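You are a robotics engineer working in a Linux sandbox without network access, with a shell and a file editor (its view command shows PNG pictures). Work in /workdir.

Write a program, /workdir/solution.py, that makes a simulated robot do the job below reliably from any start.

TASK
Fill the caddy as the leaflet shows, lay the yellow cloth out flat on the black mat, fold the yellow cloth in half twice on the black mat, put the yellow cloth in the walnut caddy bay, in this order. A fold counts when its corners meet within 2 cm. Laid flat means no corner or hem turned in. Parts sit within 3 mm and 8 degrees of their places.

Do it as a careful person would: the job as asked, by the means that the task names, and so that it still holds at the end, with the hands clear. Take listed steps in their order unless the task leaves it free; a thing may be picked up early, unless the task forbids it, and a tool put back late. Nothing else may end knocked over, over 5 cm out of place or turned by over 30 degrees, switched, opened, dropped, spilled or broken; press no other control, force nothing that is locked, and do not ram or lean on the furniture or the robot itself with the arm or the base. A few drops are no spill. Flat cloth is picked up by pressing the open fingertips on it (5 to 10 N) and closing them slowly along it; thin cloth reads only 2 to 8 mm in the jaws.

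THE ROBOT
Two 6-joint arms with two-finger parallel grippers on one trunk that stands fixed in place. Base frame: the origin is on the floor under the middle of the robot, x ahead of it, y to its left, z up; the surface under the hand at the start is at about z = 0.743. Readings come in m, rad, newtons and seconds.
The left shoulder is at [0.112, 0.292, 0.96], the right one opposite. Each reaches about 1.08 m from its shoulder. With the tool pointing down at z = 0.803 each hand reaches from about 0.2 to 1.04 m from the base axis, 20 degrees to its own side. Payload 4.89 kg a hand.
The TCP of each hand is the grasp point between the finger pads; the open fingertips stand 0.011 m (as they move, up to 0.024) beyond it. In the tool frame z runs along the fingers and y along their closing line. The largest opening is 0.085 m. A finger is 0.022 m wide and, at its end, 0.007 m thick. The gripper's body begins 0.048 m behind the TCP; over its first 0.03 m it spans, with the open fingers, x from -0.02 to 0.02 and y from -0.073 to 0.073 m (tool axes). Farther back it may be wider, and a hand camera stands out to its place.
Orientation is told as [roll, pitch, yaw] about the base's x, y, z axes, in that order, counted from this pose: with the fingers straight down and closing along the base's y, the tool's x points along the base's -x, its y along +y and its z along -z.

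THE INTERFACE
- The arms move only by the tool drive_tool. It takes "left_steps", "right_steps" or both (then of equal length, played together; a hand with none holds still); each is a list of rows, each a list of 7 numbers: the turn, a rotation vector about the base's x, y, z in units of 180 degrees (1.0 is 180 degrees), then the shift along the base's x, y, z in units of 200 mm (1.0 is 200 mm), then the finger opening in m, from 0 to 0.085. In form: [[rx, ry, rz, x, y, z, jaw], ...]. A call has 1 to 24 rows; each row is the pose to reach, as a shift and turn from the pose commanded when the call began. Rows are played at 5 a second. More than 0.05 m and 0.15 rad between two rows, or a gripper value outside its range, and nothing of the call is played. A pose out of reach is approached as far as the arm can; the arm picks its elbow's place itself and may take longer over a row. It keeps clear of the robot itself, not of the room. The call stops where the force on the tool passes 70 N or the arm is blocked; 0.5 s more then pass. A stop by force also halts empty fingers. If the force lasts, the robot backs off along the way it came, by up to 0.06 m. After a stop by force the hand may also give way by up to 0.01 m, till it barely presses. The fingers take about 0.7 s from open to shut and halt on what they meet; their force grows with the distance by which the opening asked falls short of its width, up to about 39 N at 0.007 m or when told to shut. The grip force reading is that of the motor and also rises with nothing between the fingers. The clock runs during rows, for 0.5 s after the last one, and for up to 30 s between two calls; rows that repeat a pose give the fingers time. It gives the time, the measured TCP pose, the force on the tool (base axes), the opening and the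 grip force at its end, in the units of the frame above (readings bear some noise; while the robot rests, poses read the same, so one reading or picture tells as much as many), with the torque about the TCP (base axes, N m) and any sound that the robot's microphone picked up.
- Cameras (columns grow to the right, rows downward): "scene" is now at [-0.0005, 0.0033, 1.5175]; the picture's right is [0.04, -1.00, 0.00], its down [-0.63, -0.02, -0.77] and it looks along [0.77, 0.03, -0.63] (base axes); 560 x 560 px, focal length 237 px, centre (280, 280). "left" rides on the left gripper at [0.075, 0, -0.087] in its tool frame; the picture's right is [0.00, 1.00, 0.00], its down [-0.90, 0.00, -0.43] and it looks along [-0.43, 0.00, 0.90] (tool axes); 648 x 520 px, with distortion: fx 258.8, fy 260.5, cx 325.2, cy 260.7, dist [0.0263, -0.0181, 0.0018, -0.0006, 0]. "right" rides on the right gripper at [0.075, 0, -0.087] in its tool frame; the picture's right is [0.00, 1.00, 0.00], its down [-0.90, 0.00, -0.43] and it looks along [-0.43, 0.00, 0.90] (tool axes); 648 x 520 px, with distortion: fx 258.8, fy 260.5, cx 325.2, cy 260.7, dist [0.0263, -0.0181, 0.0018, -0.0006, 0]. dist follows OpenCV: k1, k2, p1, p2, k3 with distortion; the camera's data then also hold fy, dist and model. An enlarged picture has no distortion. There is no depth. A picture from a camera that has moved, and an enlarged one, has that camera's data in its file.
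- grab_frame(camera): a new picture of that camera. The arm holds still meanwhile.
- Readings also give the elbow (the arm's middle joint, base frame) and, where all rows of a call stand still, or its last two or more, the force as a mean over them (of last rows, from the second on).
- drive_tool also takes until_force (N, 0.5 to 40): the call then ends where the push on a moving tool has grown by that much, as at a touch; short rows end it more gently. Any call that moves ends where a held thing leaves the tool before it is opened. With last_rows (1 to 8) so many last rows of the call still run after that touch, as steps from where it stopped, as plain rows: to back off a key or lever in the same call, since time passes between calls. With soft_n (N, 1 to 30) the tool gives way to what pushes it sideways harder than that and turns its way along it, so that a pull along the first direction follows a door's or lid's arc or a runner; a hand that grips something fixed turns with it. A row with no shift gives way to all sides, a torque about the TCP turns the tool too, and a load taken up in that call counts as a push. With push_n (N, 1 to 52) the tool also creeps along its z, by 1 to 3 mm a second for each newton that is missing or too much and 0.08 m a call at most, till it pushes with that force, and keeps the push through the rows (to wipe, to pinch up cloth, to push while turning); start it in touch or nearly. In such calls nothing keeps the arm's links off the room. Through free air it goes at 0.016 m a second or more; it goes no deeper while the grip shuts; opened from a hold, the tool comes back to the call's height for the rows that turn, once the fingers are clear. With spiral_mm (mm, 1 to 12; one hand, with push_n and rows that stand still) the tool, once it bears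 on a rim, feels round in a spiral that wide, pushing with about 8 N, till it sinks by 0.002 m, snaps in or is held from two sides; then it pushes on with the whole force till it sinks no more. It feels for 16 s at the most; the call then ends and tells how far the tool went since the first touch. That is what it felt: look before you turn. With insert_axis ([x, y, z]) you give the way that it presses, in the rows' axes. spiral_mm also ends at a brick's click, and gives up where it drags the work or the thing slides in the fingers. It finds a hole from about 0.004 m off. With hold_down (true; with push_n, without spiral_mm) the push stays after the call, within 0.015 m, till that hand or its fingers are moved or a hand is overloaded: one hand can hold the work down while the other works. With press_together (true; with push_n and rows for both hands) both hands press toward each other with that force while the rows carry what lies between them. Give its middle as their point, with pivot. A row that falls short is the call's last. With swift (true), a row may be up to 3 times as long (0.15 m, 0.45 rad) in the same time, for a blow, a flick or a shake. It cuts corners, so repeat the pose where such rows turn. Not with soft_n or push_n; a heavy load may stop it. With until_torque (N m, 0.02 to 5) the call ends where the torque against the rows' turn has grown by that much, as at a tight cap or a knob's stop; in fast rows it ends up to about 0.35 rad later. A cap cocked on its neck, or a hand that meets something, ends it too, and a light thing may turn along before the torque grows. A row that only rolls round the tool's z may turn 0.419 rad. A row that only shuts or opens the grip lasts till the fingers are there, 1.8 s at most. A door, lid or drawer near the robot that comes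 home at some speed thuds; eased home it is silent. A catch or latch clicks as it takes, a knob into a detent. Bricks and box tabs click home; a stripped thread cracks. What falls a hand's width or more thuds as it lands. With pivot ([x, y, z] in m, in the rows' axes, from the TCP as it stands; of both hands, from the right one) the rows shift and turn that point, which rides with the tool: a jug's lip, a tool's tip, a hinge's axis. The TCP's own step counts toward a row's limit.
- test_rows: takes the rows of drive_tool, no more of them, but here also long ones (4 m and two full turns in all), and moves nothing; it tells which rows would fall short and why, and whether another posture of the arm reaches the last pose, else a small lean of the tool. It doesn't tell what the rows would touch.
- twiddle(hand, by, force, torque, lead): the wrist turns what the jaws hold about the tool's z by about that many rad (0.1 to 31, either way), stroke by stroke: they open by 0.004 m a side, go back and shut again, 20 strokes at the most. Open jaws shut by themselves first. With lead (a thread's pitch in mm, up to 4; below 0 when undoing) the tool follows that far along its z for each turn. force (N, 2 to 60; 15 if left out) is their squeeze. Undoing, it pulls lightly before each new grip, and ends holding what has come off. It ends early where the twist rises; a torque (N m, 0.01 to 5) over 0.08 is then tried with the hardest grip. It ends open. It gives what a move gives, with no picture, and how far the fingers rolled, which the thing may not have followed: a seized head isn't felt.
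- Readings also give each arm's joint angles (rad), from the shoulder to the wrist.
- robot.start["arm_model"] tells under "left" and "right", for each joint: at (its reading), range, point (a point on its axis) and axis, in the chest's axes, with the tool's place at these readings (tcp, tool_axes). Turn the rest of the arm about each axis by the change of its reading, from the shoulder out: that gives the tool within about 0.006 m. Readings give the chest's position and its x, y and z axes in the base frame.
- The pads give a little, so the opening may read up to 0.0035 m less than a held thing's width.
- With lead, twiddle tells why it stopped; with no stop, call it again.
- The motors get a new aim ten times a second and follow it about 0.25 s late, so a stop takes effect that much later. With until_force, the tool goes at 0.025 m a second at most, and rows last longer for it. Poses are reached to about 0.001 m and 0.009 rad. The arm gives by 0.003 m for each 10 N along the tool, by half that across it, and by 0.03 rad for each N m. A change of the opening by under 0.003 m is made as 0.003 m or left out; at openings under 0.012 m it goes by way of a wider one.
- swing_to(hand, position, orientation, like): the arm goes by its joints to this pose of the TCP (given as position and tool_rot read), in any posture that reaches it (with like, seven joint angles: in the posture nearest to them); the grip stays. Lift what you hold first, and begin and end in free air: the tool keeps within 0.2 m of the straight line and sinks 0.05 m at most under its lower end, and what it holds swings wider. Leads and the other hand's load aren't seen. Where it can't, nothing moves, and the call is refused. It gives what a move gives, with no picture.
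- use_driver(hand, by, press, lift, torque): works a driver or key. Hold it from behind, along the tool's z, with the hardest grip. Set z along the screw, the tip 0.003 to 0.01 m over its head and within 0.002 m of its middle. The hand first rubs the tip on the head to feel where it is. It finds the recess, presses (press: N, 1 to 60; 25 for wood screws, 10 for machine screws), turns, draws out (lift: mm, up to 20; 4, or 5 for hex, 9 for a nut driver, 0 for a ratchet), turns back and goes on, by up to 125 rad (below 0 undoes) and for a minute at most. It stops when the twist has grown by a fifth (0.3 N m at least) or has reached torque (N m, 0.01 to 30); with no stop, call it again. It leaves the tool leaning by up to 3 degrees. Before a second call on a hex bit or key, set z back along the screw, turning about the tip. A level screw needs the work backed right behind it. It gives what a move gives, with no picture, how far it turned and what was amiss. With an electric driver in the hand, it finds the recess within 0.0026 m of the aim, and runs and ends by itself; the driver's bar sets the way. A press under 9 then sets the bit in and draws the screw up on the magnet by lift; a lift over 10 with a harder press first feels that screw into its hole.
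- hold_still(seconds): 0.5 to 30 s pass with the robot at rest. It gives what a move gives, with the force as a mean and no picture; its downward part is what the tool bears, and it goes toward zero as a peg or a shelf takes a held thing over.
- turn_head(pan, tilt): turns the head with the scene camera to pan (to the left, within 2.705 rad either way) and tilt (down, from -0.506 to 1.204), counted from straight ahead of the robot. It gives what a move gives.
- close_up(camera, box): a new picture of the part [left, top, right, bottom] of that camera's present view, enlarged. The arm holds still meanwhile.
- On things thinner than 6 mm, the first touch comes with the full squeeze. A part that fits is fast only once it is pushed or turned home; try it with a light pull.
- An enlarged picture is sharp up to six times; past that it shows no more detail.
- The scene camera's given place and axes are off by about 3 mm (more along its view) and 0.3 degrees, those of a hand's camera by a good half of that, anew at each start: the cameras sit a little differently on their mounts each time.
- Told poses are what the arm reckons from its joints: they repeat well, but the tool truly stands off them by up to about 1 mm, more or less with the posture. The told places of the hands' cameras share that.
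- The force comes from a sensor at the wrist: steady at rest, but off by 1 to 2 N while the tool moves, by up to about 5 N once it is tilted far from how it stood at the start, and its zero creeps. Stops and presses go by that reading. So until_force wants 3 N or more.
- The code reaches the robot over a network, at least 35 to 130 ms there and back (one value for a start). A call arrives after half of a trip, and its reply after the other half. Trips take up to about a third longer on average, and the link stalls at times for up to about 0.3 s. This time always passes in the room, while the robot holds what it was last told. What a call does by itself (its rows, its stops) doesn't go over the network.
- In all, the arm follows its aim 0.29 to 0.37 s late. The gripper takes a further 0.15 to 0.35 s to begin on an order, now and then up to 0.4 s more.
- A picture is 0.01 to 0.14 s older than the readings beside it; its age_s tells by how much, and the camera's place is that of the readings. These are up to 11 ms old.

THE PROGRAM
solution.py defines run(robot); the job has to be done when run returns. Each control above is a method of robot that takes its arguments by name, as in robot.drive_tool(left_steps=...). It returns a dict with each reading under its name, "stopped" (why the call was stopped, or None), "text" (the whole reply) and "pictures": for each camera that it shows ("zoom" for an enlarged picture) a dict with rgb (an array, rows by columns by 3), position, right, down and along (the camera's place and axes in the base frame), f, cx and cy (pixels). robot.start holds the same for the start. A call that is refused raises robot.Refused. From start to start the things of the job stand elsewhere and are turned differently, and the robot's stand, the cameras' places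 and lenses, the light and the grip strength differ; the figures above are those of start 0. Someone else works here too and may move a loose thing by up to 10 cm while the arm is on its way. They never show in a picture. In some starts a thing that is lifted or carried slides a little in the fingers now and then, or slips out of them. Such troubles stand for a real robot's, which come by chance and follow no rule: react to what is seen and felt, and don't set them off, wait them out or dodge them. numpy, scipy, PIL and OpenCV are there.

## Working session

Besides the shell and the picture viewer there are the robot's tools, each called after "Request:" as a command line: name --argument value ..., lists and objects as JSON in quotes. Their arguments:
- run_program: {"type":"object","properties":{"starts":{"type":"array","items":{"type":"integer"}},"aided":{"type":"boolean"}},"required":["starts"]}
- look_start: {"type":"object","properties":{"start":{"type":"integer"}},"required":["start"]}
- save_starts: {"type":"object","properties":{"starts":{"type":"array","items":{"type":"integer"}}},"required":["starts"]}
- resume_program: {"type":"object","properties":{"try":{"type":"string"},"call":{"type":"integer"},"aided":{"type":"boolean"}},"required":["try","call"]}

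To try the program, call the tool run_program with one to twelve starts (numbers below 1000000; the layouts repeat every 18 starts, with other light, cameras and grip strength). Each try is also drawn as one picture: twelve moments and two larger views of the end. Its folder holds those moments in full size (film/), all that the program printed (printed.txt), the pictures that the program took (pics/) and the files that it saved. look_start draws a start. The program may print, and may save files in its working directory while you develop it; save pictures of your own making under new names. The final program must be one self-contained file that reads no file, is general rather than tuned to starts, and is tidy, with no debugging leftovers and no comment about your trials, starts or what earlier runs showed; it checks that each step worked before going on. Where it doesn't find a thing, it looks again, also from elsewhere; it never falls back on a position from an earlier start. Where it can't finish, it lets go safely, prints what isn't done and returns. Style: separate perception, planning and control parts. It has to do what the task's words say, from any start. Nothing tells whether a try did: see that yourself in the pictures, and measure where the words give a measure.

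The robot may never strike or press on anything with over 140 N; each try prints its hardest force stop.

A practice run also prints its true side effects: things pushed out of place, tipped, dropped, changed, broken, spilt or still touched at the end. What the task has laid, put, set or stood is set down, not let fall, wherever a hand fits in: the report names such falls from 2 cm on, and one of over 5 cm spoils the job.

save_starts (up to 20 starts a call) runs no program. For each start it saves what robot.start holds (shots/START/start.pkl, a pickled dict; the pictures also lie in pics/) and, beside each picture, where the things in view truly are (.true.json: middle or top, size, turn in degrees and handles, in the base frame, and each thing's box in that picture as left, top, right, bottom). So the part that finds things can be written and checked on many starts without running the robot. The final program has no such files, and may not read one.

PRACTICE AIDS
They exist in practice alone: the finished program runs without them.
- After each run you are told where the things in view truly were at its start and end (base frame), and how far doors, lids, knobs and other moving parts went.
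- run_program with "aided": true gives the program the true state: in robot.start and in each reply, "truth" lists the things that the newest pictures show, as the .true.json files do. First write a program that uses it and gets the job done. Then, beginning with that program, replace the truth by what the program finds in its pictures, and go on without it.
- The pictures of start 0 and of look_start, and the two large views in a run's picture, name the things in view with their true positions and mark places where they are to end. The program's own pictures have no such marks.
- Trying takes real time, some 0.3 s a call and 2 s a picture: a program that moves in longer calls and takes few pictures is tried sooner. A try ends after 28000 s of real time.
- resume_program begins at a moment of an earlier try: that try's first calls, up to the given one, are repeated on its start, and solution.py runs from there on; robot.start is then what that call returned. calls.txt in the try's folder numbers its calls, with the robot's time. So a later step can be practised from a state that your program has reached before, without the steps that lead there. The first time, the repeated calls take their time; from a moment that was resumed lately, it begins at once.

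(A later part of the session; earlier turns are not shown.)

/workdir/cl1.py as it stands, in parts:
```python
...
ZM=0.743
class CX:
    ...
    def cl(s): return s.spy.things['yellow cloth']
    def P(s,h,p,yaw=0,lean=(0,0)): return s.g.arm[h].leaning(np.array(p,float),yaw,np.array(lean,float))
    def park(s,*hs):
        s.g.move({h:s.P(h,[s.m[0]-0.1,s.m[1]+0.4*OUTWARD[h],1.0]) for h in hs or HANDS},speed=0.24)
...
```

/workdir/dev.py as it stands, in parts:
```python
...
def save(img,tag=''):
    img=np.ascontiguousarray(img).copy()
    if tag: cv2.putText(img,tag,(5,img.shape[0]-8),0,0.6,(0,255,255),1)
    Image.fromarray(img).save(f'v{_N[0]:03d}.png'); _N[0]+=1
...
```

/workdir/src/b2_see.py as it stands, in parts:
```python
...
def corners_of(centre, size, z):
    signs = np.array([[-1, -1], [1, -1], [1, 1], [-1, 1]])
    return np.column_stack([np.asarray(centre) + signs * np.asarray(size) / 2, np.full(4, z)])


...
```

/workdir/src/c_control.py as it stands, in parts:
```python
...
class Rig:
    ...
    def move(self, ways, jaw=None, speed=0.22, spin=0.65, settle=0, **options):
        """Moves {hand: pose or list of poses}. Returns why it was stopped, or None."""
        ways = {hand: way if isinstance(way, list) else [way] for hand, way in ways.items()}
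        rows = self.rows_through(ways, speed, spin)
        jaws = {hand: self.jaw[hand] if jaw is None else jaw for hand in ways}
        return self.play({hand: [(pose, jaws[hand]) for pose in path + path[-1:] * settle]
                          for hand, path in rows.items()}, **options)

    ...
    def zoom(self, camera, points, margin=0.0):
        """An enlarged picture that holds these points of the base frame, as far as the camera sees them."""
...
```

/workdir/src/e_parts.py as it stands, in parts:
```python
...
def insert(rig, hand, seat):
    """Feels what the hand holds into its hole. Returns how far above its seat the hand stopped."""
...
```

```bash
cd /workdir; cat src/e_parts.py; cat cl1.py; cat lg.sh vn.sh mont.py
```

```text
# =============================================================================
# The job, second stage: filling the caddy
# =============================================================================

OVERLOOK_Z = 1.07
HOVER = 0.022


def overlook(rig, hand, spot, yaw):
    """Brings a hand up and over, till its camera looks down on this spot."""
    pose = rig.arm[hand].leaning(at_height(np.asarray(spot[:2]) + 0.04 * heading(yaw), OVERLOOK_Z), yaw)
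    rig.move({hand: [risen(rig, hand, OVERLOOK_Z - 0.02), pose]}, jaw=MAX_JAW, speed=0.24, spin=0.72, settle=2)


def survey(rig, world, wanted, hands, offset=0.0):
    """Finds these kinds of parts, the pen holder and whatever else stands on these hands' sides of the table."""
    mat = world.bench.mat
    areas = {hand: mat.to_base(corners_of((0.1, 0.27 * OUTWARD[hand]), (0.7, 0.7), TABLE_Z)) for hand in hands}
    step_aside(rig, *HANDS)
    views = [rig.zoom("scene", area) for area in areas.values()]
    for hand, area in areas.items():
        for x, y, yaw in ((-0.08, 0.44, -1.57), (0.2, 0.44, -1.57), (0.2, 0.28, 1.57), (-0.08, 0.28, 1.57), (0.0, 0.05, 1.57)):
            overlook(rig, hand, mat.to_base([x + offset, (y - offset) * OUTWARD[hand], 0.0]), yaw * OUTWARD[hand])
            views.append(rig.zoom(hand, area))
        step_aside(rig, hand)
    evidences = [Evidence(view, world.bench) for view in views]
    for thing, evidence in itertools.product(world.seated, evidences):
        evidence.explain(thing)
    corners = np.vstack(list(areas.values()))
    grid = Grid(corners.min(0), corners.max(0), 0.004)
    world.loose = find_things(evidences, world.bench, grid, wanted + [HOLDER])
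    world.leftover = leftover_points(evidences, world.bench, grid)
    note('survey', views=views, found=world.loose, bench=world.bench, leftover=world.leftover, seated=world.seated)


def find_parts(rig, world, wanted, first_hands):
    """Surveys the table till all these kinds are found, from other places each time."""
    for hands, offset in ((first_hands, 0.0), (HANDS, 0.05), (HANDS, -0.05)):
        survey(rig, world, wanted, hands, offset)
        if sum(thing.kind is not HOLDER for thing in world.loose) == len(wanted):
            return


def travel(rig, world, hand, body, goal, but=None, **options):
    """Goes clear of everything to above a pose. Returns why it was stopped, or None."""
    way = route(rig.arm[hand], body, rig.aim[hand], goal, world.obstacles(but), world.bench)
    return rig.move({hand: way}, settle=1, **options) if way else "no clear way"


def look_closely(rig, world, hand, part):
    """The part as the hand's camera sees it now; None where it isn't near its place."""
    view = rig.zoom(hand, part.points(), margin=30)
    for other in world.loose + world.seated:
        if other is not part and other.kind is not HOLDER and dist(other.middle, view.pose.p) < dist(part.middle, view.pose.p):
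            view = view.hiding(silhouette(view, other.pose, pieces_of(other.kind), grow=3))
    evidence = Evidence(view, world.bench)
    seen = max((snap(guess, [evidence.view], level_moves(part), reaches=(0.004, 0.002, 0.001, 0.001))
                for guess in (part, refine(part, [evidence], level_moves(part), first=0.003, last=0.001))), key=lambda t: t.share)
    note('close', views=[view], found=[seen], bench=world.bench)
    return seen if seen.share > 0.33 and dist(seen.middle, part.middle) < 0.007 else None


def holds(rig, plan):
    return -0.005 < rig.width(plan.hand) - plan.grasp.width < 0.003


def pick_up(rig, world, plan):
    """Grips the part of a plan. Returns its pose in the tool frame, or None where it isn't held."""
    hand, part, body = plan.hand, plan.part, hand_body(plan.jaw)
    hover = plan.grasp.on(part.pose)
    hover = hover.raised(part.points()[:, 2].max() + 0.025 - body.lowest(hover))
    if travel(rig, world, hand, body, hover, jaw=plan.jaw) or rig.move({hand: hover}, speed=0.12, settle=2):
        return None
    seen = look_closely(rig, world, hand, part)
    if seen is None:
        return None
    part.pose = seen.pose
    pick = plan.grasp.on(part.pose)
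    rig.move({hand: pick.at_z(hover.p[2] - 0.015)}, settle=1)
    if not rig.move({hand: pick}, until_force=5, settle=1):
        rig.trim(hand, pick)
        rig.play({hand: [(pick, jaw) for jaw in (plan.grasp.width + 0.002, plan.grasp.width - 0.004, 0.0, 0.0)]})
        if holds(rig, plan):
            held = rig.pose(hand).inverse() @ part.pose @ level_pose(0, 0, plan.grasp.skew)
            return held.shifted(np.array([0.0, -held.to_base(part.kind.hold * UP)[1], 0.0]))
    let_go(rig, plan, plan.jaw)
    return None


def let_go(rig, plan, jaw):
    """Opens the hand and lifts it clear of the part."""
    hand = plan.hand
    rig.set_jaws([hand], jaw, rows=3)
    rise = plan.part.points()[:, 2].max() + 0.02 - hand_body(jaw).lowest(rig.aim[hand])
    rig.move({hand: rig.aim[hand].raised(max(rise, 0.02))}, speed=0.12)


def set_down(rig, hand, place):
    """Lowers what the hand holds till it rests. Returns how far above the place the hand stopped."""
    if not rig.move({hand: place.raised(0.005)}, until_force=4):
        rig.move({hand: place.raised(-0.015)}, speed=0.007, until_force=3.5)
    return rig.pose(hand).p[2] - place.p[2]


def insert(rig, hand, seat):
    """Feels what the hand holds into its hole. Returns how far above its seat the hand stopped."""
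    def left():
        return rig.pose(hand).p[2] - seat.p[2]

    above = seat.raised(HOLE_DEPTH + 0.004)
    if not rig.move({hand: above}, until_force=4, settle=1):
        rig.trim(hand, above)
        rig.move({hand: seat.raised(-0.005)}, speed=0.008, until_force=4)
    note('touch', rest=(rig.pose(hand).p - seat.p) * 1000)
    if left() > 0.0015:
        rig.play({hand: [(rig.aim[hand], 0.0)] * 10}, push_n=9)
        note('push', rest=(rig.pose(hand).p - seat.p) * 1000)
    if left() > HOLE_DEPTH - 0.004:
        rig.play({hand: [(rig.aim[hand], 0.0)] * 8}, push_n=9, spiral_mm=4, insert_axis=[0, 0, -1])
        note('spiral', rest=(rig.pose(hand).p - seat.p) * 1000, stopped=rig.reading['stopped'])
    return left()


def aim_at_hole(rig, world, plan, view, seen):
    """Finds the caddy afresh in a picture taken over the hole, and moves the plan's goal with it."""
    for thing in world.seated + [seen]:
        view = view.hiding(silhouette(view, thing.pose, pieces_of(thing.kind), grow=8))
    caddy = refind_caddy(view, world.bench.caddy, [plan.hole] * 2 + world.empty_holes)
    note('caddy', shift=caddy and (caddy.p - world.bench.caddy.p) * 1000)
    if caddy:
        plan.goal = caddy @ world.bench.caddy.inverse() @ plan.goal
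        world.move_caddy(caddy)
    return caddy is not None


def bring(rig, world, plan, held):
    """Carries the part to over its goal and checks how it sits in the hand; one that has slid goes onto the mat.

    Returns its pose in the tool frame, or None where it was lost on the way.
    """
    hand, part = plan.hand, plan.part
    for _ in range(4):
        hover = (plan.goal @ held.inverse()).raised(HOVER + (HOLE_DEPTH if plan.hole else 0.0))
        stopped = travel(rig, world, hand, loaded_hand_body(plan.grasp.width, part.kind, held), hover, but=part, speed=0.18)
        if not stopped and rig.aim[hand].p[2] > hover.p[2] + 0.004:
            stopped = rig.move({hand: hover}, until_force=5, settle=1)
        note('carried', rig=rig, hand=hand, held=held, part=part, stopped=stopped)
        if not holds(rig, plan):
            return None
        tool = rig.pose(hand)
        gripped = Thing(part.kind, tool @ held)
        view = rig.zoom(hand, np.vstack([gripped.points(), gripped.pose.p - 0.03 * UP]), margin=45)
        seen = find_in_hand(part.kind, view, tool, held)
        note('inhand', share=seen.share, d=(seen.middle - gripped.middle) @ tool.axes * 1000, tilt=np.degrees(dist(seen.pose.axes[:, 2], gripped.pose.axes[:, 2])), slid=has_slid(gripped.pose, seen, view.pose.p))
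        if has_slid(gripped.pose, seen, view.pose.p):
            held = tool.inverse() @ seen.pose
        elif not stopped and (plan.hole is None or aim_at_hole(rig, world, plan, view, seen)):
            return held.shifted(np.array([0.0, tool.to_local(seen.pose.p)[1] - held.p[1], 0.0]) * (plan.hole is not None))
        restage(world, plan, tool @ held, upright=not stopped)
    return held


def restage(world, plan, pose, upright):
    """Makes a free place on the mat the goal of a part that is now at this pose."""
    axes = turn_between(pose.axes[:, 2], UP) @ pose.axes if upright else pose.axes
    lowest = (skin_of(plan.part.kind, 0.004).points @ axes.T)[:, 2].min()
    plan.goal, plan.hole = Pose(staging_spot(world, plan.part) - lowest * UP, axes), None


def carry_out(rig, world, plan):
    """Takes a part and sets it down. Returns whether it is known where all the parts now are."""
    hand, part = plan.hand, plan.part
    step_aside(rig, *(other for other in HANDS if other != hand))
    held = pick_up(rig, world, plan)
    if held is None:
        return False
    rig.move({hand: rig.aim[hand].raised(0.024)}, speed=0.04 if part.pose.p[2] > MAT_Z + 0.002 else 0.1)
    held = bring(rig, world, plan, held)
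    if held is not None and plan.hole and insert(rig, hand, plan.goal @ held.inverse()) > HOLE_DEPTH - 0.004:
        rig.move({hand: rig.aim[hand].raised(HOVER)}, speed=0.05)
        restage(world, plan, rig.pose(hand) @ held, upright=True)
        held = bring(rig, world, plan, held)
    if held is None:
        rig.move({hand: risen(rig, hand, TRAVEL_Z)}, jaw=plan.release_jaw)
        return False
    if plan.hole is None:
        set_down(rig, hand, plan.goal @ held.inverse())
    part.pose = Pose(at_height((rig.pose(hand) @ held).p, plan.goal.p[2]), plan.goal.axes)
    let_go(rig, plan, plan.release_jaw)
    note('put', rig=rig, hand=hand, part=part, goal=plan.goal)
    if plan.hole:
        world.seat(part, plan.hole)
    return True


def fill_hole(rig, world, hole):
    for _ in range(12):
        plans = [plan_next_move(rig.arm, part, hole, world) for part in world.loose if part.kind is hole.kind]
        plan = min(filter(None, plans), key=lambda plan: (plan.hole is None, plan.cost), default=None)
        note('plan', name=hole.kind.name, plan=plan and (plan.hand, plan.hole is not None, round(plan.cost, 2), plan.jaw))
        if plan is None or not carry_out(rig, world, plan):
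            find_parts(rig, world, [empty.kind for empty in world.empty_holes], HANDS)
            if plan is None and not any(part.kind is hole.kind for part in world.loose):
                raise Unfinished(f"the {hole.kind.name} was not found")
        if hole not in world.empty_holes:
            return
    raise Unfinished(f"the {hole.kind.name} could not be set into its hole")


def fill_caddy(rig, world):
    find_parts(rig, world, [hole.kind for hole in HOLES], [LEFT])
    for hole in HOLES:
        fill_hole(rig, world, hole)
from dev import *
ZM=0.743
class CX:
    def __init__(s,robot):
        s.spy=Spy(robot); s.g=Rig(s.spy)
        if 'black mat' not in s.spy.things: s.g.look('scene')
        s.m=np.array(s.spy.things['black mat']['top'])
        for h in HANDS:
            if s.g.reading[h+'_grasp_force']>10: s.g.jaw[h]=0
    def C(s): return np.array(s.spy.things['yellow cloth']['own_corners'])
    def cl(s): return s.spy.things['yellow cloth']
    def P(s,h,p,yaw=0,lean=(0,0)): return s.g.arm[h].leaning(np.array(p,float),yaw,np.array(lean,float))
    def park(s,*hs):
        s.g.move({h:s.P(h,[s.m[0]-0.1,s.m[1]+0.4*OUTWARD[h],1.0]) for h in hs or HANDS},speed=0.24)
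    def top(s,tag=''):
        gr=Grid.around(s.m,0.28,0.001); v=s.g.zoom('scene',gr.points(ZM)[::559,::559].reshape(-1,3))
        o=gr.rectify(v,v.rgb,ZM)[::-1,::-1].copy(); C=s.C()
        for k,c in enumerate(C):
            c=v.on_plane(v.project(c),ZM); q=tuple(int(x) for x in 559-gr.to_pixels(c)); cv2.circle(o,q,3,(255,0,0),-1); cv2.putText(o,str(k),q,0,0.7,(0,255,255),2)
        save(o,f"{tag} {s.cl()['lies_open']}"); log(tag,C.tolist(),s.cl()['lies_open'],s.cl()['top_z']); pickle.dump((v,s.cl()),open(f'top{_n()}.pkl','wb'))
        return C
    def side(s,c,half=0.22,tag=''):
        v=s.g.zoom('scene',np.array(c)+half*np.array([[0,1,1],[0,-1,-1],[0,1,-1],[0,-1,1]])); o=v.rgb.copy()
        for k,c in enumerate(s.C()):
            q=tuple(int(x) for x in v.project(c)); cv2.circle(o,q,3,(255,0,0),-1); cv2.putText(o,str(k),q,0,0.7,(0,255,255),2)
        save(o,tag); log(tag,s.C().tolist())
    def near_yaw(s,h,close_dir):
        y=bearing(close_dir)-np.pi/2
        return wrap(y,np.pi)
    def pinch(s,tg,w=0.04,N=7,z=ZM):
        """tg: hand->(xy,yaw,lean)"""
        g=s.g; T={}
        for h,t in tg.items():
            q=s.P(h,at_height(t[0],z+0.03),t[1],t[2] if len(t)>2 else (0,0))
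            T[h]=Pose(at_height(t[0],z)-q.axes[:,2]*fingertip_reach(w),q.axes)
        g.move({h:[q.raised(0.1),q.raised(0.015)] for h,q in T.items()},jaw=w)
        for h,q in T.items():
            g.move({h:q.raised(-0.012)},speed=0.025,until_force=4)
            a=g.aim[h]
            g.play({h:[(a,w)]*2+[(a,x) for x in np.linspace(w,0,7)[1:]]+[(a,0)]*2},push_n=N)
    def release(s,*hs,w=0.04):
        s.g.set_jaws(hs,w,3); s.g.move({h:s.g.aim[h].raised(0.1) for h in hs})
    def stretch(s,upto=0.12):
        g=s.g; d=unit(g.aim[LEFT].p-g.aim[RIGHT].p)
        r=g.move({h:g.aim[h].shifted(d*OUTWARD[h]*upto/2) for h in HANDS},speed=0.05,until_force=3)
        L=dist(g.pose(LEFT).p,g.pose(RIGHT).p); log('stretch',L,r); return L
import dev
def _n(): return dev._N[0]
def pair(x,c,ang,L,z,yaws,lean=(0,0)):
    """hands either side of c; ang: bearing from right to left hand; yaws relative to ang"""
    return {h:x.P(h,at_height(np.array(c[:2])+heading(ang)*OUTWARD[h]*L/2,z),ang+yaws[h],lean) for h in HANDS}
def seq(W): return {h:[w[h] for w in W] for h in HANDS}
def hold_edge(x,a,b,inside,w=0.04,inn=0.004,side=0.014):
    g=x.g; a,b=np.array(a[:2]),np.array(b[:2])
    if a[1]<b[1]: a,b=b,a
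    e=unit(a-b); n=across(e); n*=np.sign(n@(inside[:2]-a)); ang=bearing(e)
    yaws={LEFT:-np.pi,RIGHT:0.0}
    pa=a-e*side+n*(w/2+inn); pb=b+e*side+n*(w/2+inn)
    x.pinch({LEFT:(pa,ang+yaws[LEFT]),RIGHT:(pb,ang+yaws[RIGHT])},w=w)
    c=(pa+pb)/2; L=dist(pa,pb)-0.005
    W=[pair(x,c+n*0.03,ang,L,0.88,yaws)]+[pair(x,c+(x.m[:2]-c)*t,ang+(np.pi/2-ang)*t,L,0.95+0.13*t,yaws) for t in (0.25,0.5,0.75,1)]
    g.move(seq(W),speed=0.2)
    L=x.stretch(0.08)-0.006
    return L,yaws
def lay(x,L,yaws,end=-0.14,tilt=0.6,z=0.775,w=0.04):
    g=x.g; m=x.m[:2]
    W=[pair(x,m+[dx,0],np.pi/2,L,zz,yaws,(t,0)) for dx,zz,t in((0.17,1.07,0.3),(0.15,1.03,0.3),(0.0,0.86,0.4),(end+0.05,0.79,tilt),(end,z,tilt))]
    g.move(seq(W),speed=0.15)
    g.set_jaws(HANDS,w,3)
    g.move({h:[g.aim[h].shifted(np.array([-0.04,0,0.02])),g.aim[h].shifted(np.array([-0.05,0,0.12]))] for h in HANDS})
#!/bin/bash
# lg.sh rundir : compact event log
grep -E '>>|STOP' runs/$1/log.txt | sed -E "s/np.float64\(([-0-9.e]{1,6})[-0-9e]*\)/\1/g; s/'//g; s/true-est/d/g; s/hand: //; s/name: //; s/^>> //; s/ real [0-9.]+//; s/ +/ /g" | cut -c1-${2:-170}
#!/bin/bash
# vn.sh cols width [runprefix] : v*.png of all starts of the newest (or given) run
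p=${3:-$(ls -d /workdir/runs/*/ | tail -1 | sed 's/.*runs\/\([0-9]*\)_.*/\1/')}
python3 /workdir/mont.py /workdir/pics/m.png $1 $2 $(for d in $(ls -dv /workdir/runs/${p}_*/); do ls $d/${4:-v*}.png; done)
import sys
from PIL import Image, ImageDraw
import os
def mont(files,out,cols=3,w=None):
    ims=[Image.open(f).convert('RGB') if isinstance(f,str) else Image.fromarray(f) for f in files]
    if w: ims=[i.resize((w,int(i.height*w/i.width)),Image.LANCZOS) for i in ims]
    W=max(i.width for i in ims);H=max(i.height for i in ims)
    rows=(len(ims)+cols-1)//cols
    M=Image.new('RGB',(W*cols,H*rows))
    d=ImageDraw.Draw(M)
    for k,i in enumerate(ims):
        M.paste(i,(k%cols*W,k//cols*H))
        d.text((k%cols*W+3,k//cols*H+3),os.path.basename(files[k]) if isinstance(files[k],str) else str(k),fill=(255,0,255))
    M.save(out)
if __name__=='__main__':
    mont(sys.argv[4:],sys.argv[1],int(sys.argv[2]),int(sys.argv[3]) or None)
```

Request:
run_program --starts '[0,6,22,9,13,35]' --aided true

```text
start 0: the program ran to its end; ended at 773 s after 437 calls; force stops 0; side effects: none; picture: runs/013_start0/film.png
truly, at the start (base frame, m): table oil bottle middle [0.774, 0.377, 0.784], turned -178.0 degrees; wood soap bottle middle [0.806, 0.225, 0.78], turned -103.0 degrees; touch up pen middle [0.813, 0.435, 0.792], turned -90.0 degrees; cork block middle [0.894, 0.285, 0.763], turned 140.0 degrees; wax tin middle [0.736, 0.256, 0.758], turned 47.0 degrees; wax applicator middle [0.879, 0.463, 0.765], turned 92.0 degrees; filler stick middle [0.839, 0.501, 0.766], turned -176.0 degrees; filler stick middle [0.669, 0.337, 0.766], turned -126.0 degrees; filler stick middle [0.958, 0.379, 0.766], turned -73.0 degrees; yellow cloth middle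 [0.576, 0.372, 0.762], its own corners [[0.529, 0.411, 0.741], [0.563, 0.317, 0.741], [0.535, 0.358, 0.789], [0.609, 0.491, 0.741]], 20% lying open; black mat top [0.662, 0.015, 0.743], turned -90.0 degrees; walnut caddy bay top [0.601, -0.305, 0.746], turned -90.0 degrees; pen holder middle [0.747, 0.435, 0.752], turned -90.0 degrees; walnut caddy middle [0.657, -0.305, 0.757], turned -90.0 degrees
truly, at the end (base frame, m): table oil bottle middle [0.786, -0.229, 0.802], turned -177.0 degrees; wood soap bottle middle [0.787, -0.285, 0.798], turned -73.0 degrees; touch up pen middle [0.791, -0.334, 0.802], turned -90.0 degrees; cork block middle [0.791, -0.382, 0.781], turned 90.0 degrees; wax tin middle [0.735, -0.228, 0.776], turned 44.0 degrees; wax applicator middle [0.734, -0.285, 0.783], turned 92.0 degrees; filler stick middle [0.731, -0.329, 0.784], turned -180.0 degrees; filler stick middle [0.732, -0.363, 0.784], turned -90.0 degrees; filler stick middle [0.731, -0.395, 0.784], turned -90.0 degrees; yellow cloth middle [0.576, 0.372, 0.762], its own corners [[0.529, 0.411, 0.741], [0.563, 0.317, 0.741], [0.535, 0.358, 0.789], [0.609, 0.491, 0.741]], 20% lying open; black mat top [0.662, 0.015, 0.743], turned -90.0 degrees; walnut caddy bay top [0.601, -0.305, 0.746], turned -90.0 degrees; pen holder middle [0.747, 0.435, 0.752], turned -90.0 degrees; walnut caddy middle [0.657, -0.305, 0.757], turned -90.0 degrees

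start 6: the program ran to its end; ended at 774 s after 441 calls; force stops 0; side effects: none; picture: runs/013_start6/film.png
truly, at the start (base frame, m): table oil bottle middle [0.791, 0.485, 0.784], turned 80.0 degrees; wood soap bottle middle [0.807, 0.309, 0.78], turned -165.0 degrees; touch up pen middle [0.956, 0.398, 0.792], turned -90.0 degrees; cork block middle [1.002, 0.328, 0.763], turned 175.0 degrees; wax tin middle [0.697, 0.238, 0.758], turned -19.0 degrees; wax applicator middle [0.649, 0.487, 0.765], turned -101.0 degrees; filler stick middle [0.844, 0.464, 0.746], turned 6.0 degrees; filler stick middle [0.814, 0.255, 0.766], turned 158.0 degrees; filler stick middle [0.957, 0.209, 0.766], turned -39.0 degrees; yellow cloth middle [0.591, 0.372, 0.76], its own corners [[0.557, 0.365, 0.741], [0.623, 0.286, 0.741], [0.545, 0.329, 0.758], [0.639, 0.479, 0.766]], 20% lying open; black mat top [0.712, -0.035, 0.743], turned -90.0 degrees; walnut caddy bay top [0.651, -0.355, 0.746], turned -90.0 degrees
truly, at the end (base frame, m): table oil bottle middle [0.835, -0.279, 0.802], turned 80.0 degrees; wood soap bottle middle [0.837, -0.335, 0.798], turned -120.0 degrees; touch up pen middle [0.841, -0.384, 0.802], turned -90.0 degrees; cork block middle [0.841, -0.432, 0.781], turned 91.0 degrees; wax tin middle [0.785, -0.278, 0.776], turned -19.0 degrees; wax applicator middle [0.786, -0.335, 0.783], turned -102.0 degrees; filler stick middle [0.781, -0.445, 0.784], turned 0.0 degrees; filler stick middle [0.781, -0.38, 0.784], turned 90.0 degrees; filler stick middle [0.782, -0.412, 0.784], turned 0.0 degrees; yellow cloth middle [0.591, 0.372, 0.759], its own corners [[0.557, 0.365, 0.741], [0.623, 0.286, 0.741], [0.545, 0.329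, 0.758], [0.646, 0.478, 0.741]], 20% lying open; black mat top [0.712, -0.035, 0.743], turned -90.0 degrees; walnut caddy bay top [0.651, -0.355, 0.746], turned -90.0 degrees; walnut caddy middle [0.707, -0.355, 0.757], turned -90.0 degrees

start 22: the program ran to its end; ended at 708 s after 402 calls; force stops 0; side effects: none; picture: runs/013_start22/film.png
truly, at the start (base frame, m): table oil bottle middle [0.905, 0.586, 0.784], turned 81.0 degrees; wood soap bottle middle [0.968, 0.547, 0.78], turned -161.0 degrees; touch up pen middle [0.9, 0.453, 0.792], turned -95.0 degrees; cork block middle [0.781, 0.546, 0.763], turned -55.0 degrees; wax tin middle [0.874, 0.313, 0.758], turned -114.0 degrees; wax applicator middle [1.094, 0.405, 0.765], turned 1.0 degrees; filler stick middle [0.773, 0.304, 0.766], turned 63.0 degrees; filler stick middle [0.783, 0.27, 0.766], turned 39.0 degrees; filler stick middle [0.959, 0.347, 0.766], turned 80.0 degrees; yellow cloth middle [0.699, 0.384, 0.762], its own corners [[0.639, 0.388, 0.741], [0.692, 0.307, 0.74], [0.654, 0.358, 0.781], [0.712, 0.508, 0.741]], 22% lying open; black mat top [0.762, 0.065, 0.743], turned -90.0 degrees; walnut caddy bay top [0.701, -0.255, 0.746], turned -90.0 degrees; pen holder middle [0.834, 0.458, 0.752], turned -95.0 degrees; walnut caddy middle [0.757, -0.255, 0.757], turned -90.0 degrees
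truly, at the end (base frame, m): table oil bottle middle [0.885, -0.179, 0.802], turned 81.0 degrees; wood soap bottle middle [0.887, -0.235, 0.798], turned -131.0 degrees; touch up pen middle [0.891, -0.283, 0.802], turned -90.0 degrees; cork block middle [0.89, -0.332, 0.781], turned -90.0 degrees; wax tin middle [0.835, -0.178, 0.776], turned -114.0 degrees; wax applicator middle [0.834, -0.235, 0.783], turned 1.0 degrees; filler stick middle [0.831, -0.345, 0.784], turned 90.0 degrees; filler stick middle [0.831, -0.312, 0.784], turned 0.0 degrees; filler stick middle [0.831, -0.279, 0.784], turned 90.0 degrees; yellow cloth middle [0.699, 0.384, 0.762], its own corners [[0.639, 0.388, 0.741], [0.692, 0.307, 0.74], [0.654, 0.358, 0.781], [0.712, 0.508, 0.741]], 22% lying open; black mat top [0.762, 0.065, 0.743], turned -90.0 degrees; walnut caddy bay top [0.701, -0.255, 0.746], turned -90.0 degrees

start 9: the program ran to its end; ended at 666 s after 382 calls; force stops 0; side effects: none; picture: runs/013_start9/film.png
truly, at the start (base frame, m): table oil bottle middle [0.969, 0.293, 0.784], turned 84.0 degrees; wood soap bottle middle [0.787, 0.509, 0.78], turned 154.0 degrees; touch up pen middle [1.017, 0.445, 0.792], turned -85.0 degrees; cork block middle [1.065, 0.285, 0.763], turned 70.0 degrees; wax tin middle [0.834, 0.245, 0.758], turned -10.0 degrees; wax applicator middle [0.86, 0.351, 0.765], turned 169.0 degrees; filler stick middle [0.902, 0.287, 0.766], turned -119.0 degrees; filler stick middle [0.772, 0.278, 0.766], turned -164.0 degrees; yellow cloth middle [0.683, 0.343, 0.76], its own corners [[0.629, 0.346, 0.741], [0.673, 0.242, 0.741], [0.626, 0.295, 0.759], [0.711, 0.46, 0.741]], 22% lying open; black mat top [0.812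, 0.015, 0.743], turned -90.0 degrees; walnut caddy bay top [0.751, -0.305, 0.746], turned -90.0 degrees; pen holder middle [0.951, 0.439, 0.752], turned -85.0 degrees
truly, at the end (base frame, m): table oil bottle middle [0.935, -0.229, 0.802], turned 83.0 degrees; wood soap bottle middle [0.937, -0.285, 0.798], turned -161.0 degrees; touch up pen middle [0.941, -0.333, 0.802], turned -90.0 degrees; cork block middle [0.941, -0.381, 0.781], turned 90.0 degrees; wax tin middle [0.885, -0.228, 0.776], turned -10.0 degrees; wax applicator middle [0.885, -0.286, 0.783], turned 169.0 degrees; filler stick middle [0.881, -0.362, 0.784], turned -90.0 degrees; filler stick middle [0.881, -0.395, 0.784], turned -90.0 degrees; filler stick middle [0.881, -0.33, 0.784], turned -180.0 degrees; yellow cloth middle [0.683, 0.343, 0.76], its own corners [[0.629, 0.346, 0.741], [0.673, 0.242, 0.741], [0.626, 0.295, 0.759], [0.711, 0.46, 0.741]], 22% lying open; black mat top [0.812, 0.015, 0.743], turned -90.0 degrees; walnut caddy bay top [0.751, -0.305, 0.746], turned -90.0 degrees

start 13: the program ran to its end; ended at 821 s after 428 calls; force stops 0; side effects: none; picture: runs/013_start13/film.png
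truly, at the start (base frame, m): table oil bottle middle [0.806, 0.398, 0.784], turned 175.0 degrees; wood soap bottle middle [0.733, 0.57, 0.78], turned -69.0 degrees; touch up pen middle [0.813, 0.485, 0.792], turned -90.0 degrees; cork block middle [0.884, 0.395, 0.763], turned 134.0 degrees; wax tin middle [0.637, 0.567, 0.758], turned 62.0 degrees; wax applicator middle [0.817, 0.301, 0.765], turned -113.0 degrees; filler stick middle [0.645, 0.339, 0.766], turned -9.0 degrees; filler stick middle [0.615, 0.393, 0.766], turned 82.0 degrees; filler stick middle [0.858, 0.456, 0.766], turned -36.0 degrees; yellow cloth middle [0.528, 0.392, 0.763], its own corners [[0.489, 0.405, 0.742], [0.516, 0.274, 0.741], [0.461, 0.384, 0.749], [0.609, 0.49, 0.741]], 21% lying open; black mat top [0.662, 0.065, 0.743], turned -90.0 degrees; walnut caddy bay top [0.601, -0.255, 0.746], turned -90.0 degrees; walnut caddy middle [0.657, -0.255, 0.757], turned -90.0 degrees; pen holder middle [0.747, 0.485, 0.752], turned -90.0 degrees
truly, at the end (base frame, m): table oil bottle middle [0.785, -0.179, 0.802], turned 175.0 degrees; wood soap bottle middle [0.787, -0.235, 0.798], turned -39.0 degrees; touch up pen middle [0.639, -0.112, 0.766], turned -155.0 degrees; cork block middle [0.791, -0.331, 0.781], turned 90.0 degrees; wax tin middle [0.637, 0.567, 0.758], turned 62.0 degrees; wax applicator middle [0.817, 0.301, 0.765], turned -113.0 degrees; filler stick middle [0.645, 0.339, 0.766], turned -9.0 degrees; filler stick middle [0.615, 0.393, 0.766], turned 82.0 degrees; filler stick middle [0.858, 0.456, 0.766], turned -36.0 degrees; yellow cloth middle [0.528, 0.392, 0.763], its own corners [[0.489, 0.405, 0.742], [0.516, 0.274, 0.741], [0.461, 0.384, 0.749], [0.609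, 0.49, 0.741]], 21% lying open; black mat top [0.662, 0.065, 0.743], turned -90.0 degrees; walnut caddy bay top [0.601, -0.255, 0.746], turned -90.0 degrees; pen holder middle [0.747, 0.485, 0.752], turned -90.0 degrees
UNFINISHED the pen was not found

start 35: the program ran to its end; ended at 538 s after 310 calls; force stops 0; side effects: none; picture: runs/013_start35/film.png
truly, at the start (base frame, m): table oil bottle middle [0.605, 0.205, 0.784], turned -38.0 degrees; wood soap bottle middle [0.772, 0.394, 0.78], turned 43.0 degrees; touch up pen middle [0.651, 0.402, 0.792], turned -89.0 degrees; cork block middle [0.62, 0.289, 0.763], turned -120.0 degrees; wax tin middle [0.851, 0.322, 0.758], turned 60.0 degrees; wax applicator middle [0.722, 0.228, 0.765], turned -35.0 degrees; filler stick middle [0.666, 0.322, 0.766], turned 165.0 degrees; filler stick middle [0.758, 0.331, 0.766], turned 180.0 degrees; filler stick middle [0.455, 0.19, 0.766], turned -102.0 degrees; yellow cloth middle [0.385, 0.294, 0.763], its own corners [[0.335, 0.298, 0.741], [0.379, 0.196, 0.741], [0.327, 0.242, 0.749], [0.446, 0.359, 0.741]], 21% lying open; black mat top [0.512, -0.035, 0.743], turned -90.0 degrees; walnut caddy bay top [0.451, -0.355, 0.746], turned -90.0 degrees; leaflet middle [0.834, -0.127, 0.873], turned -97.0 degrees; pen holder middle [0.585, 0.4, 0.752], turned -89.0 degrees; walnut caddy middle [0.507, -0.355, 0.757], turned -90.0 degrees
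truly, at the end (base frame, m): table oil bottle middle [0.635, -0.279, 0.802], turned -38.0 degrees; wood soap bottle middle [0.636, -0.335, 0.798], turned 73.0 degrees; touch up pen middle [0.641, -0.383, 0.802], turned -90.0 degrees; cork block middle [0.64, -0.431, 0.781], turned -90.0 degrees; wax tin middle [0.585, -0.278, 0.776], turned 59.0 degrees; wax applicator middle [0.585, -0.335, 0.783], turned -35.0 degrees; filler stick middle [0.581, -0.413, 0.784], turned 179.0 degrees; filler stick middle [0.581, -0.445, 0.784], turned -180.0 degrees; filler stick middle [0.581, -0.38, 0.784], turned -90.0 degrees; yellow cloth middle [0.385, 0.294, 0.763], its own corners [[0.335, 0.298, 0.741], [0.379, 0.196, 0.741], [0.327, 0.242, 0.749], [0.446, 0.359, 0.741]], 21% lying open; black mat top [0.512, -0.035, 0.743], turned -90.0 degrees; walnut caddy bay top [0.451, -0.355, 0.746], turned -90.0 degrees; pen holder middle [0.585, 0.4, 0.752], turned -89.0 degrees; walnut caddy middle [0.507, -0.355, 0.757], turned -90.0 degrees
```

```bash
cd /workdir; ./lg.sh 013_start13 200 | tail -62 | cut -c1-220; for s in 0 6 22 9 35; do grep -E ">> bench" runs/013_start$s/log.txt | cut -c1-200; done
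```

```text
20 survey cork block up [ 0.6046 -0.3127 0.769 ] 2310 2.53 0.73 d [0.4 0.7 0. ] tilt 0 yaw 92.0 (est 2)
20 survey applicator up [0.8168 0.3006 0.765 ] 1564 2.36 0.57 d [0.2 0.4 0. ] tilt 0 yaw -113.0 (est 0)
20 survey wax tin up [0.6371 0.5673 0.758 ] 1819 2.01 0.35 d [-0.1 -0.3 0. ] tilt 0 yaw 62.0 (est 0)
20 survey filler stick up [0.8582 0.4564 0.766 ] 463 1.64 0.68 d [-0.2 -0.4 0. ] tilt 0 yaw -36.0 (est 52)
20 survey filler stick up [0.6155 0.3934 0.766 ] 405 1.46 0.66 d [-0.5 -0.4 0. ] tilt 0 yaw 82.0 (est 87)
20 survey filler stick up [0.6453 0.3391 0.766 ] 362 1.42 0.72 d [-0.3 -0.1 0. ] tilt 0 yaw -9.0 (est -3)
20 survey pen up [0.813 0.4851 0.792 ] 200 1.78 0.68 d [-0. -0.1 0. ] tilt 0 yaw -90.0 (est -0)
plan {cork block, plan: (right, True, 0.27, 0.038)}
21 close cork block up [ 0.6041 -0.3113 0.769 ] 2310 2.53 0.92 d [ 0.9 -0.7 0. ] tilt 0 yaw 92.0 (est 2)
22 carried cork block {right, stopped: None} w 0.0219 d [ 0.1 -1.3 0.3] tilt 0 yaw 90.0 (est 0) 
inhand {share: 0.8415343165397644, d: array([-1.2473, 0.1174, 1.0458]), tilt: 0.7541, slid: False}
caddy {shift: array([-0.237 , 0.3527, 0. ])}
#236 drive_tool t=453.8 {until_force: 4} | right n=16 [0.7902, -0.3309, 0.8017] [0.0, 0.0, -1.565] w=0.0219 g=20.6 F=[-0.2, -0.1, 1.1] STOP stopped in row 16 (right hand): the force on the tool change
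touch {rest: array([-0.448 , 0.0137, 0.1 ])}
23 put cork block {right} w 0.03 d [ 0.7 -0.4 0. ] tilt 0 yaw 90.0 (est 0) goal d [ 0.2 -0.4 0. ] tilt 0 yaw 90.0 (est 0)
plan {pen, plan: (left, False, 0.08, 0.03)}
24 close pen up [0.8132 0.4849 0.792 ] 200 1.78 0.61 d [-0.2 0.1 0. ] tilt 0 yaw -90.0 (est -0)
25 carried pen {left, stopped: None} w 0.0143 d [-0.2 -0.7 -0. ] tilt 1 yaw -90.0 (est -0) 
inhand {share: 0.8155339956283569, d: array([-2.4288, -0.2416, 3.4096]), tilt: 1.4549, slid: False}
#256 drive_tool t=487.1 {until_force: 3.5} | left n=15 [0.6304, 0.0348, 0.8229] [0.003, 0.002, 0.263] w=0.0143 g=20.4 F=[0.0, 0.1, 0.9] STOP stopped in row 7 (left hand): the force on the tool changed
26 put pen {left} w 0.0219 d [-0. 0. 0.] tilt 0 yaw -90.0 (est 0) goal d [-0.6 -0. 0. ] tilt 0 yaw -90.0 (est 0)
plan {pen, plan: (right, True, 0.08, 0.03)}
27 close pen up [0.6301 0.0339 0.787 ] 200 1.78 0.88 d [0.9 1.1 0. ] tilt 0 yaw -90.0 (est 0)
#268 drive_tool t=509.4 {} | right n=17 [0.6129, -0.161, 0.873] [-0.007, -0.007, 0.522] w=0.0 g=16.5 F=[-0.4, -0.7, 0.1] STOP stopped in row 7 (right hand): the held thing left the tool; the commanded
28 carried pen {right, stopped: stopped in row 7 (right hand): the held thing left the tool; the commanded pose is now the measured one} w 0.0 d [ 26. 49.1 -69.8] tilt 66 yaw -155.0 (est -0) 
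29 survey pen holder up [0.7469 0.485 0.752 ] 9715 2.65 0.84 d [0.1 0. 0. ] tilt 0 yaw -90.0 (est -0)
29 survey applicator up [0.817 0.3002 0.765 ] 1525 2.28 0.61 d [0. 0.8 0. ] tilt 0 yaw -113.0 (est 0)
29 survey wax tin up [0.6375 0.5667 0.758 ] 1843 2.0 0.34 d [-0.5 0.3 0. ] tilt 0 yaw 62.0 (est 0)
29 survey filler stick up [0.8583 0.4565 0.766 ] 347 1.51 0.74 d [-0.3 -0.5 0. ] tilt 0 yaw -36.0 (est 143)
29 survey filler stick up [0.6153 0.3931 0.766 ] 345 1.34 0.66 d [-0.3 -0.1 0. ] tilt 0 yaw 82.0 (est 91)
29 survey filler stick up [0.6455 0.339 0.766 ] 323 1.28 0.68 d [-0.5 -0. 0. ] tilt 0 yaw -9.0 (est -3)
30 survey pen holder up [0.7472 0.4852 0.752 ] 9685 2.71 0.88 d [-0.2 -0.2 0. ] tilt 0 yaw -90.0 (est -0)
30 survey applicator up [0.817 0.3005 0.765 ] 1575 2.38 0.58 d [-0. 0.5 0. ] tilt 0 yaw -113.0 (est 0)
30 survey wax tin up [0.6374 0.5666 0.758 ] 1803 2.02 0.36 d [-0.4 0.4 0. ] tilt 0 yaw 62.0 (est 0)
30 survey filler stick up [0.8585 0.4563 0.766 ] 469 1.66 0.69 d [-0.5 -0.3 0. ] tilt 0 yaw -36.0 (est 53)
30 survey filler stick up [0.6155 0.3932 0.766 ] 398 1.5 0.72 d [-0.5 -0.2 0. ] tilt 0 yaw 82.0 (est -3)
30 survey filler stick up [0.6453 0.339 0.766 ] 360 1.41 0.69 d [-0.3 -0. 0. ] tilt 0 yaw -9.0 (est -1)
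31 survey pen holder up [0.7472 0.4848 0.752 ] 8757 2.52 0.77 d [-0.2 0.2 0. ] tilt 0 yaw -90.0 (est -0)
31 survey applicator up [0.8168 0.3 0.765 ] 1491 2.19 0.6 d [0.2 1. 0. ] tilt 0 yaw -113.0 (est 0)
31 survey wax tin up [0.6368 0.5662 0.758 ] 1900 1.92 0.34 d [0.2 0.8 0. ] tilt 0 yaw 62.0 (est 0)
31 survey filler stick up [0.8579 0.4561 0.766 ] 336 1.41 0.71 d [ 0.1 -0.1 0. ] tilt 0 yaw -36.0 (est 60)
31 survey filler stick up [0.6153 0.393 0.766 ] 313 1.19 0.66 d [-0.3 -0. 0. ] tilt 0 yaw 82.0 (est 87)
31 survey filler stick up [0.6454 0.3391 0.766 ] 240 1.01 0.67 d [-0.4 -0.1 0. ] tilt 0 yaw -9.0 (est -8)
plan {pen, plan: None}
32 survey pen holder up [0.7467 0.485 0.752 ] 9707 2.65 0.84 d [0.3 0. 0. ] tilt 0 yaw -90.0 (est -0)
32 survey applicator up [0.8167 0.3002 0.765 ] 1518 2.27 0.63 d [0.3 0.8 0. ] tilt 0 yaw -113.0 (est 0)
32 survey wax tin up [0.6372 0.5667 0.758 ] 1827 1.99 0.37 d [-0.2 0.3 0. ] tilt 0 yaw 62.0 (est 0)
32 survey filler stick up [0.8582 0.4564 0.766 ] 362 1.57 0.76 d [-0.2 -0.4 0. ] tilt 0 yaw -36.0 (est 143)
32 survey filler stick up [0.6149 0.393 0.766 ] 351 1.36 0.67 d [0.1 0. 0. ] tilt 0 yaw 82.0 (est 91)
32 survey filler stick up [0.6452 0.3389 0.766 ] 324 1.29 0.69 d [-0.2 0.1 0. ] tilt 0 yaw -9.0 (est -2)
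33 survey pen holder up [0.7472 0.4852 0.752 ] 9675 2.71 0.88 d [-0.2 -0.2 0. ] tilt 0 yaw -90.0 (est -0)
33 survey applicator up [0.8169 0.3005 0.765 ] 1573 2.37 0.58 d [0.1 0.5 0. ] tilt 0 yaw -113.0 (est 0)
33 survey wax tin up [0.6374 0.5668 0.758 ] 1802 2.0 0.34 d [-0.4 0.2 0. ] tilt 0 yaw 62.0 (est 0)
33 survey filler stick up [0.8583 0.4563 0.766 ] 451 1.6 0.72 d [-0.3 -0.3 0. ] tilt 0 yaw -36.0 (est 55)
33 survey filler stick up [0.6154 0.3932 0.766 ] 398 1.42 0.69 d [-0.4 -0.2 0. ] tilt 0 yaw 82.0 (est -3)
33 survey filler stick up [0.6453 0.3391 0.766 ] 370 1.45 0.69 d [-0.3 -0.1 0. ] tilt 0 yaw -9.0 (est -2)
34 survey pen holder up [0.7472 0.4849 0.752 ] 8757 2.52 0.79 d [-0.2 0.1 0. ] tilt 0 yaw -90.0 (est 180)
34 survey applicator up [0.8169 0.3002 0.765 ] 1500 2.2 0.61 d [0.1 0.8 0. ] tilt 0 yaw -113.0 (est 0)
34 survey wax tin up [0.6369 0.5661 0.758 ] 1916 1.94 0.34 d [0.1 0.9 0. ] tilt 0 yaw 62.0 (est 0)
34 survey filler stick up [0.8581 0.4563 0.766 ] 345 1.45 0.72 d [-0.1 -0.3 0. ] tilt 0 yaw -36.0 (est 56)
34 survey filler stick up [0.6154 0.3931 0.766 ] 306 1.16 0.68 d [-0.4 -0.1 0. ] tilt 0 yaw 82.0 (est 85)
34 survey filler stick up [0.6456 0.3391 0.766 ] 240 1.03 0.72 d [-0.6 -0.1 0. ] tilt 0 yaw -9.0 (est -8)
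>> bench {'mat': array([0.6631, 0.0138, 0.    ]), 'caddy': array([ 0.6571, -0.3056,  0.    ]), 'leaflet': array([ 1.0111, -0.0322,  0.    ]), 'yaw': np.float64(-2.0)}
>> bench {'mat': array([ 0.7106, -0.0351,  0.    ]), 'caddy': array([ 0.7069, -0.3562,  0.    ]), 'leaflet': array([ 1.0586, -0.0891,  0.    ]), 'yaw': np.float64(-4.0)}
>> bench {'mat': array([0.7617, 0.0644, 0.    ]), 'caddy': array([ 0.7568, -0.2554,  0.    ]), 'leaflet': array([1.1257, 0.0584, 0.    ]), 'yaw': np.float64(2.0)}
>> bench {'mat': array([0.8116, 0.0158, 0.    ]), 'caddy': array([ 0.8066, -0.3054,  0.    ]), 'leaflet': array([1.1636, 0.0018, 0.    ]), 'yaw': np.float64(-6.000000000000001)}
>> bench {'mat': array([ 0.5109, -0.0345,  0.    ]), 'caddy': array([ 0.5065, -0.3558,  0.    ]), 'leaflet': array([ 0.8349, -0.1285,  0.    ]), 'yaw': np.float64(-6.000000000000001)}
```

```bash
cd /workdir
ls runs; ls runs/008_start5 runs/007_start5; python3 mont.py pics/m.png 3 450 $(ls runs/008_start5/v*.png | tail -6)
```

```text
002_start1
003_start0
004_start0
005_start0
006_start0
006_start12
006_start3
006_start5
007_start0
007_start12
007_start3
007_start5
007_start7
008_start5
009_start5
010_start4
010_start7
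010_start8
010_start9
011_start0
011_start1
011_start6
011_start9
012_start0
012_start22
012_start6
012_start9
013_start0
013_start13
013_start22
013_start35
013_start6
013_start9
runs/007_start5:
calls.txt
film
film.png
log.txt
pics
printed.txt
solution.py
top2.pkl
top4.pkl
v000.png
v001.png
v002.png
v003.png

runs/008_start5:
calls.txt
film
film.png
log.txt
pics
printed.txt
solution.py
top1.pkl
top3.pkl
top5.pkl
v000.png
v001.png
v002.png
v003.png
v004.png
```

View /workdir/pics/m.png

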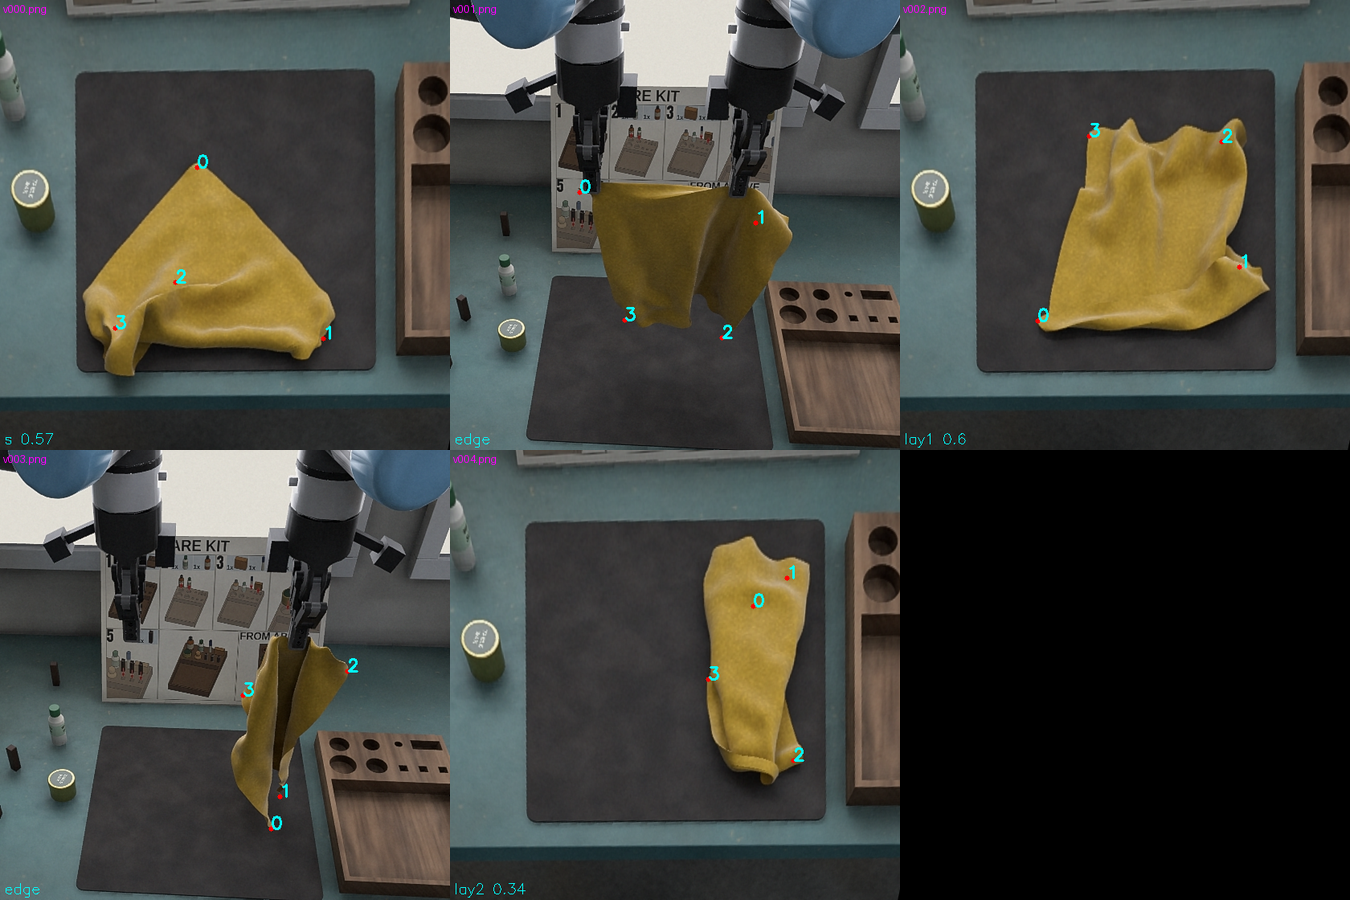

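```bash
cd /workdir; cat runs/007_start5/solution.py | head -50; cat > solution.py <<'E'
import sys,os
sys.path.insert(0,'/workdir')
from cl1 import *
def run(robot):
    x=CX(robot); g=x.g; m=x.m
    area=corners_of(m[:2],(0.42,0.42),ZM)
    V=[]
    for dx,dy,z in((-0.08,0.11,1.03),(0.06,0.11,1.03)):
        g.move({h:x.P(h,[m[0]+dx,m[1]+dy*OUTWARD[h],z],0,(0.1 if dx<0 else -0.1,0)) for h in HANDS},jaw=0.085,settle=2)
        for h in HANDS: V.append(g.zoom(h,area))
    x.park(); V.append(g.zoom('scene',area))
    pickle.dump((V,x.cl(),m),open('stereo.pkl','wb'))
    for v in V: save(v.rgb)
E
```

```text
import sys,os
sys.path.insert(0,'/workdir')
from cl1 import *
def run(robot):
    x=CX(robot); g=x.g; m=x.m
    C=x.C(); c=np.array(x.cl()['centre']); k=np.linalg.norm(C-c,axis=1).argmax(); d=unit((c-C[k])[:2])
    x.park(RIGHT)
    x.pinch({LEFT:(C[k,:2]+0.03*d,x.near_yaw(LEFT,d))},z=0.742)
    up=x.P(LEFT,[m[0],m[1],1.2])
    g.move({LEFT:[g.aim[LEFT].raised(0.25),up]},settle=3)
    x.side([m[0],m[1],1.0],0.25,'hang')
    g.move({LEFT:[x.P(LEFT,[m[0],m[1]-0.12,1.17]),x.P(LEFT,[m[0],m[1]+0.08,0.92]),x.P(LEFT,[m[0],m[1]+0.24,0.80])]},speed=0.15)
    C=x.top('kite'); j=np.linalg.norm(C-g.aim[LEFT].p,axis=1).argmax(); d=unit((g.aim[LEFT].p-C[j])[:2])
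    x.pinch({RIGHT:(C[j,:2]+0.03*d,x.near_yaw(RIGHT,d))})
    L=dist(g.aim[LEFT].p,g.aim[RIGHT].p)-0.02
    def both(xx,z,L): return {h:x.P(h,[m[0]+xx,m[1]+OUTWARD[h]*L/2,z]) for h in HANDS}
    g.move(both(0.0,1.03,L))
    L=x.stretch()-0.005
    x.side([m[0],m[1],0.95],0.25,'diag')
    W=[both(0.12,1.02,L),both(0.0,0.88,L),both(-0.14,0.78,L)]
    g.move({h:[w[h] for w in W] for h in HANDS},speed=0.15)
    x.release(*HANDS); x.park()
    x.top('tri')
```

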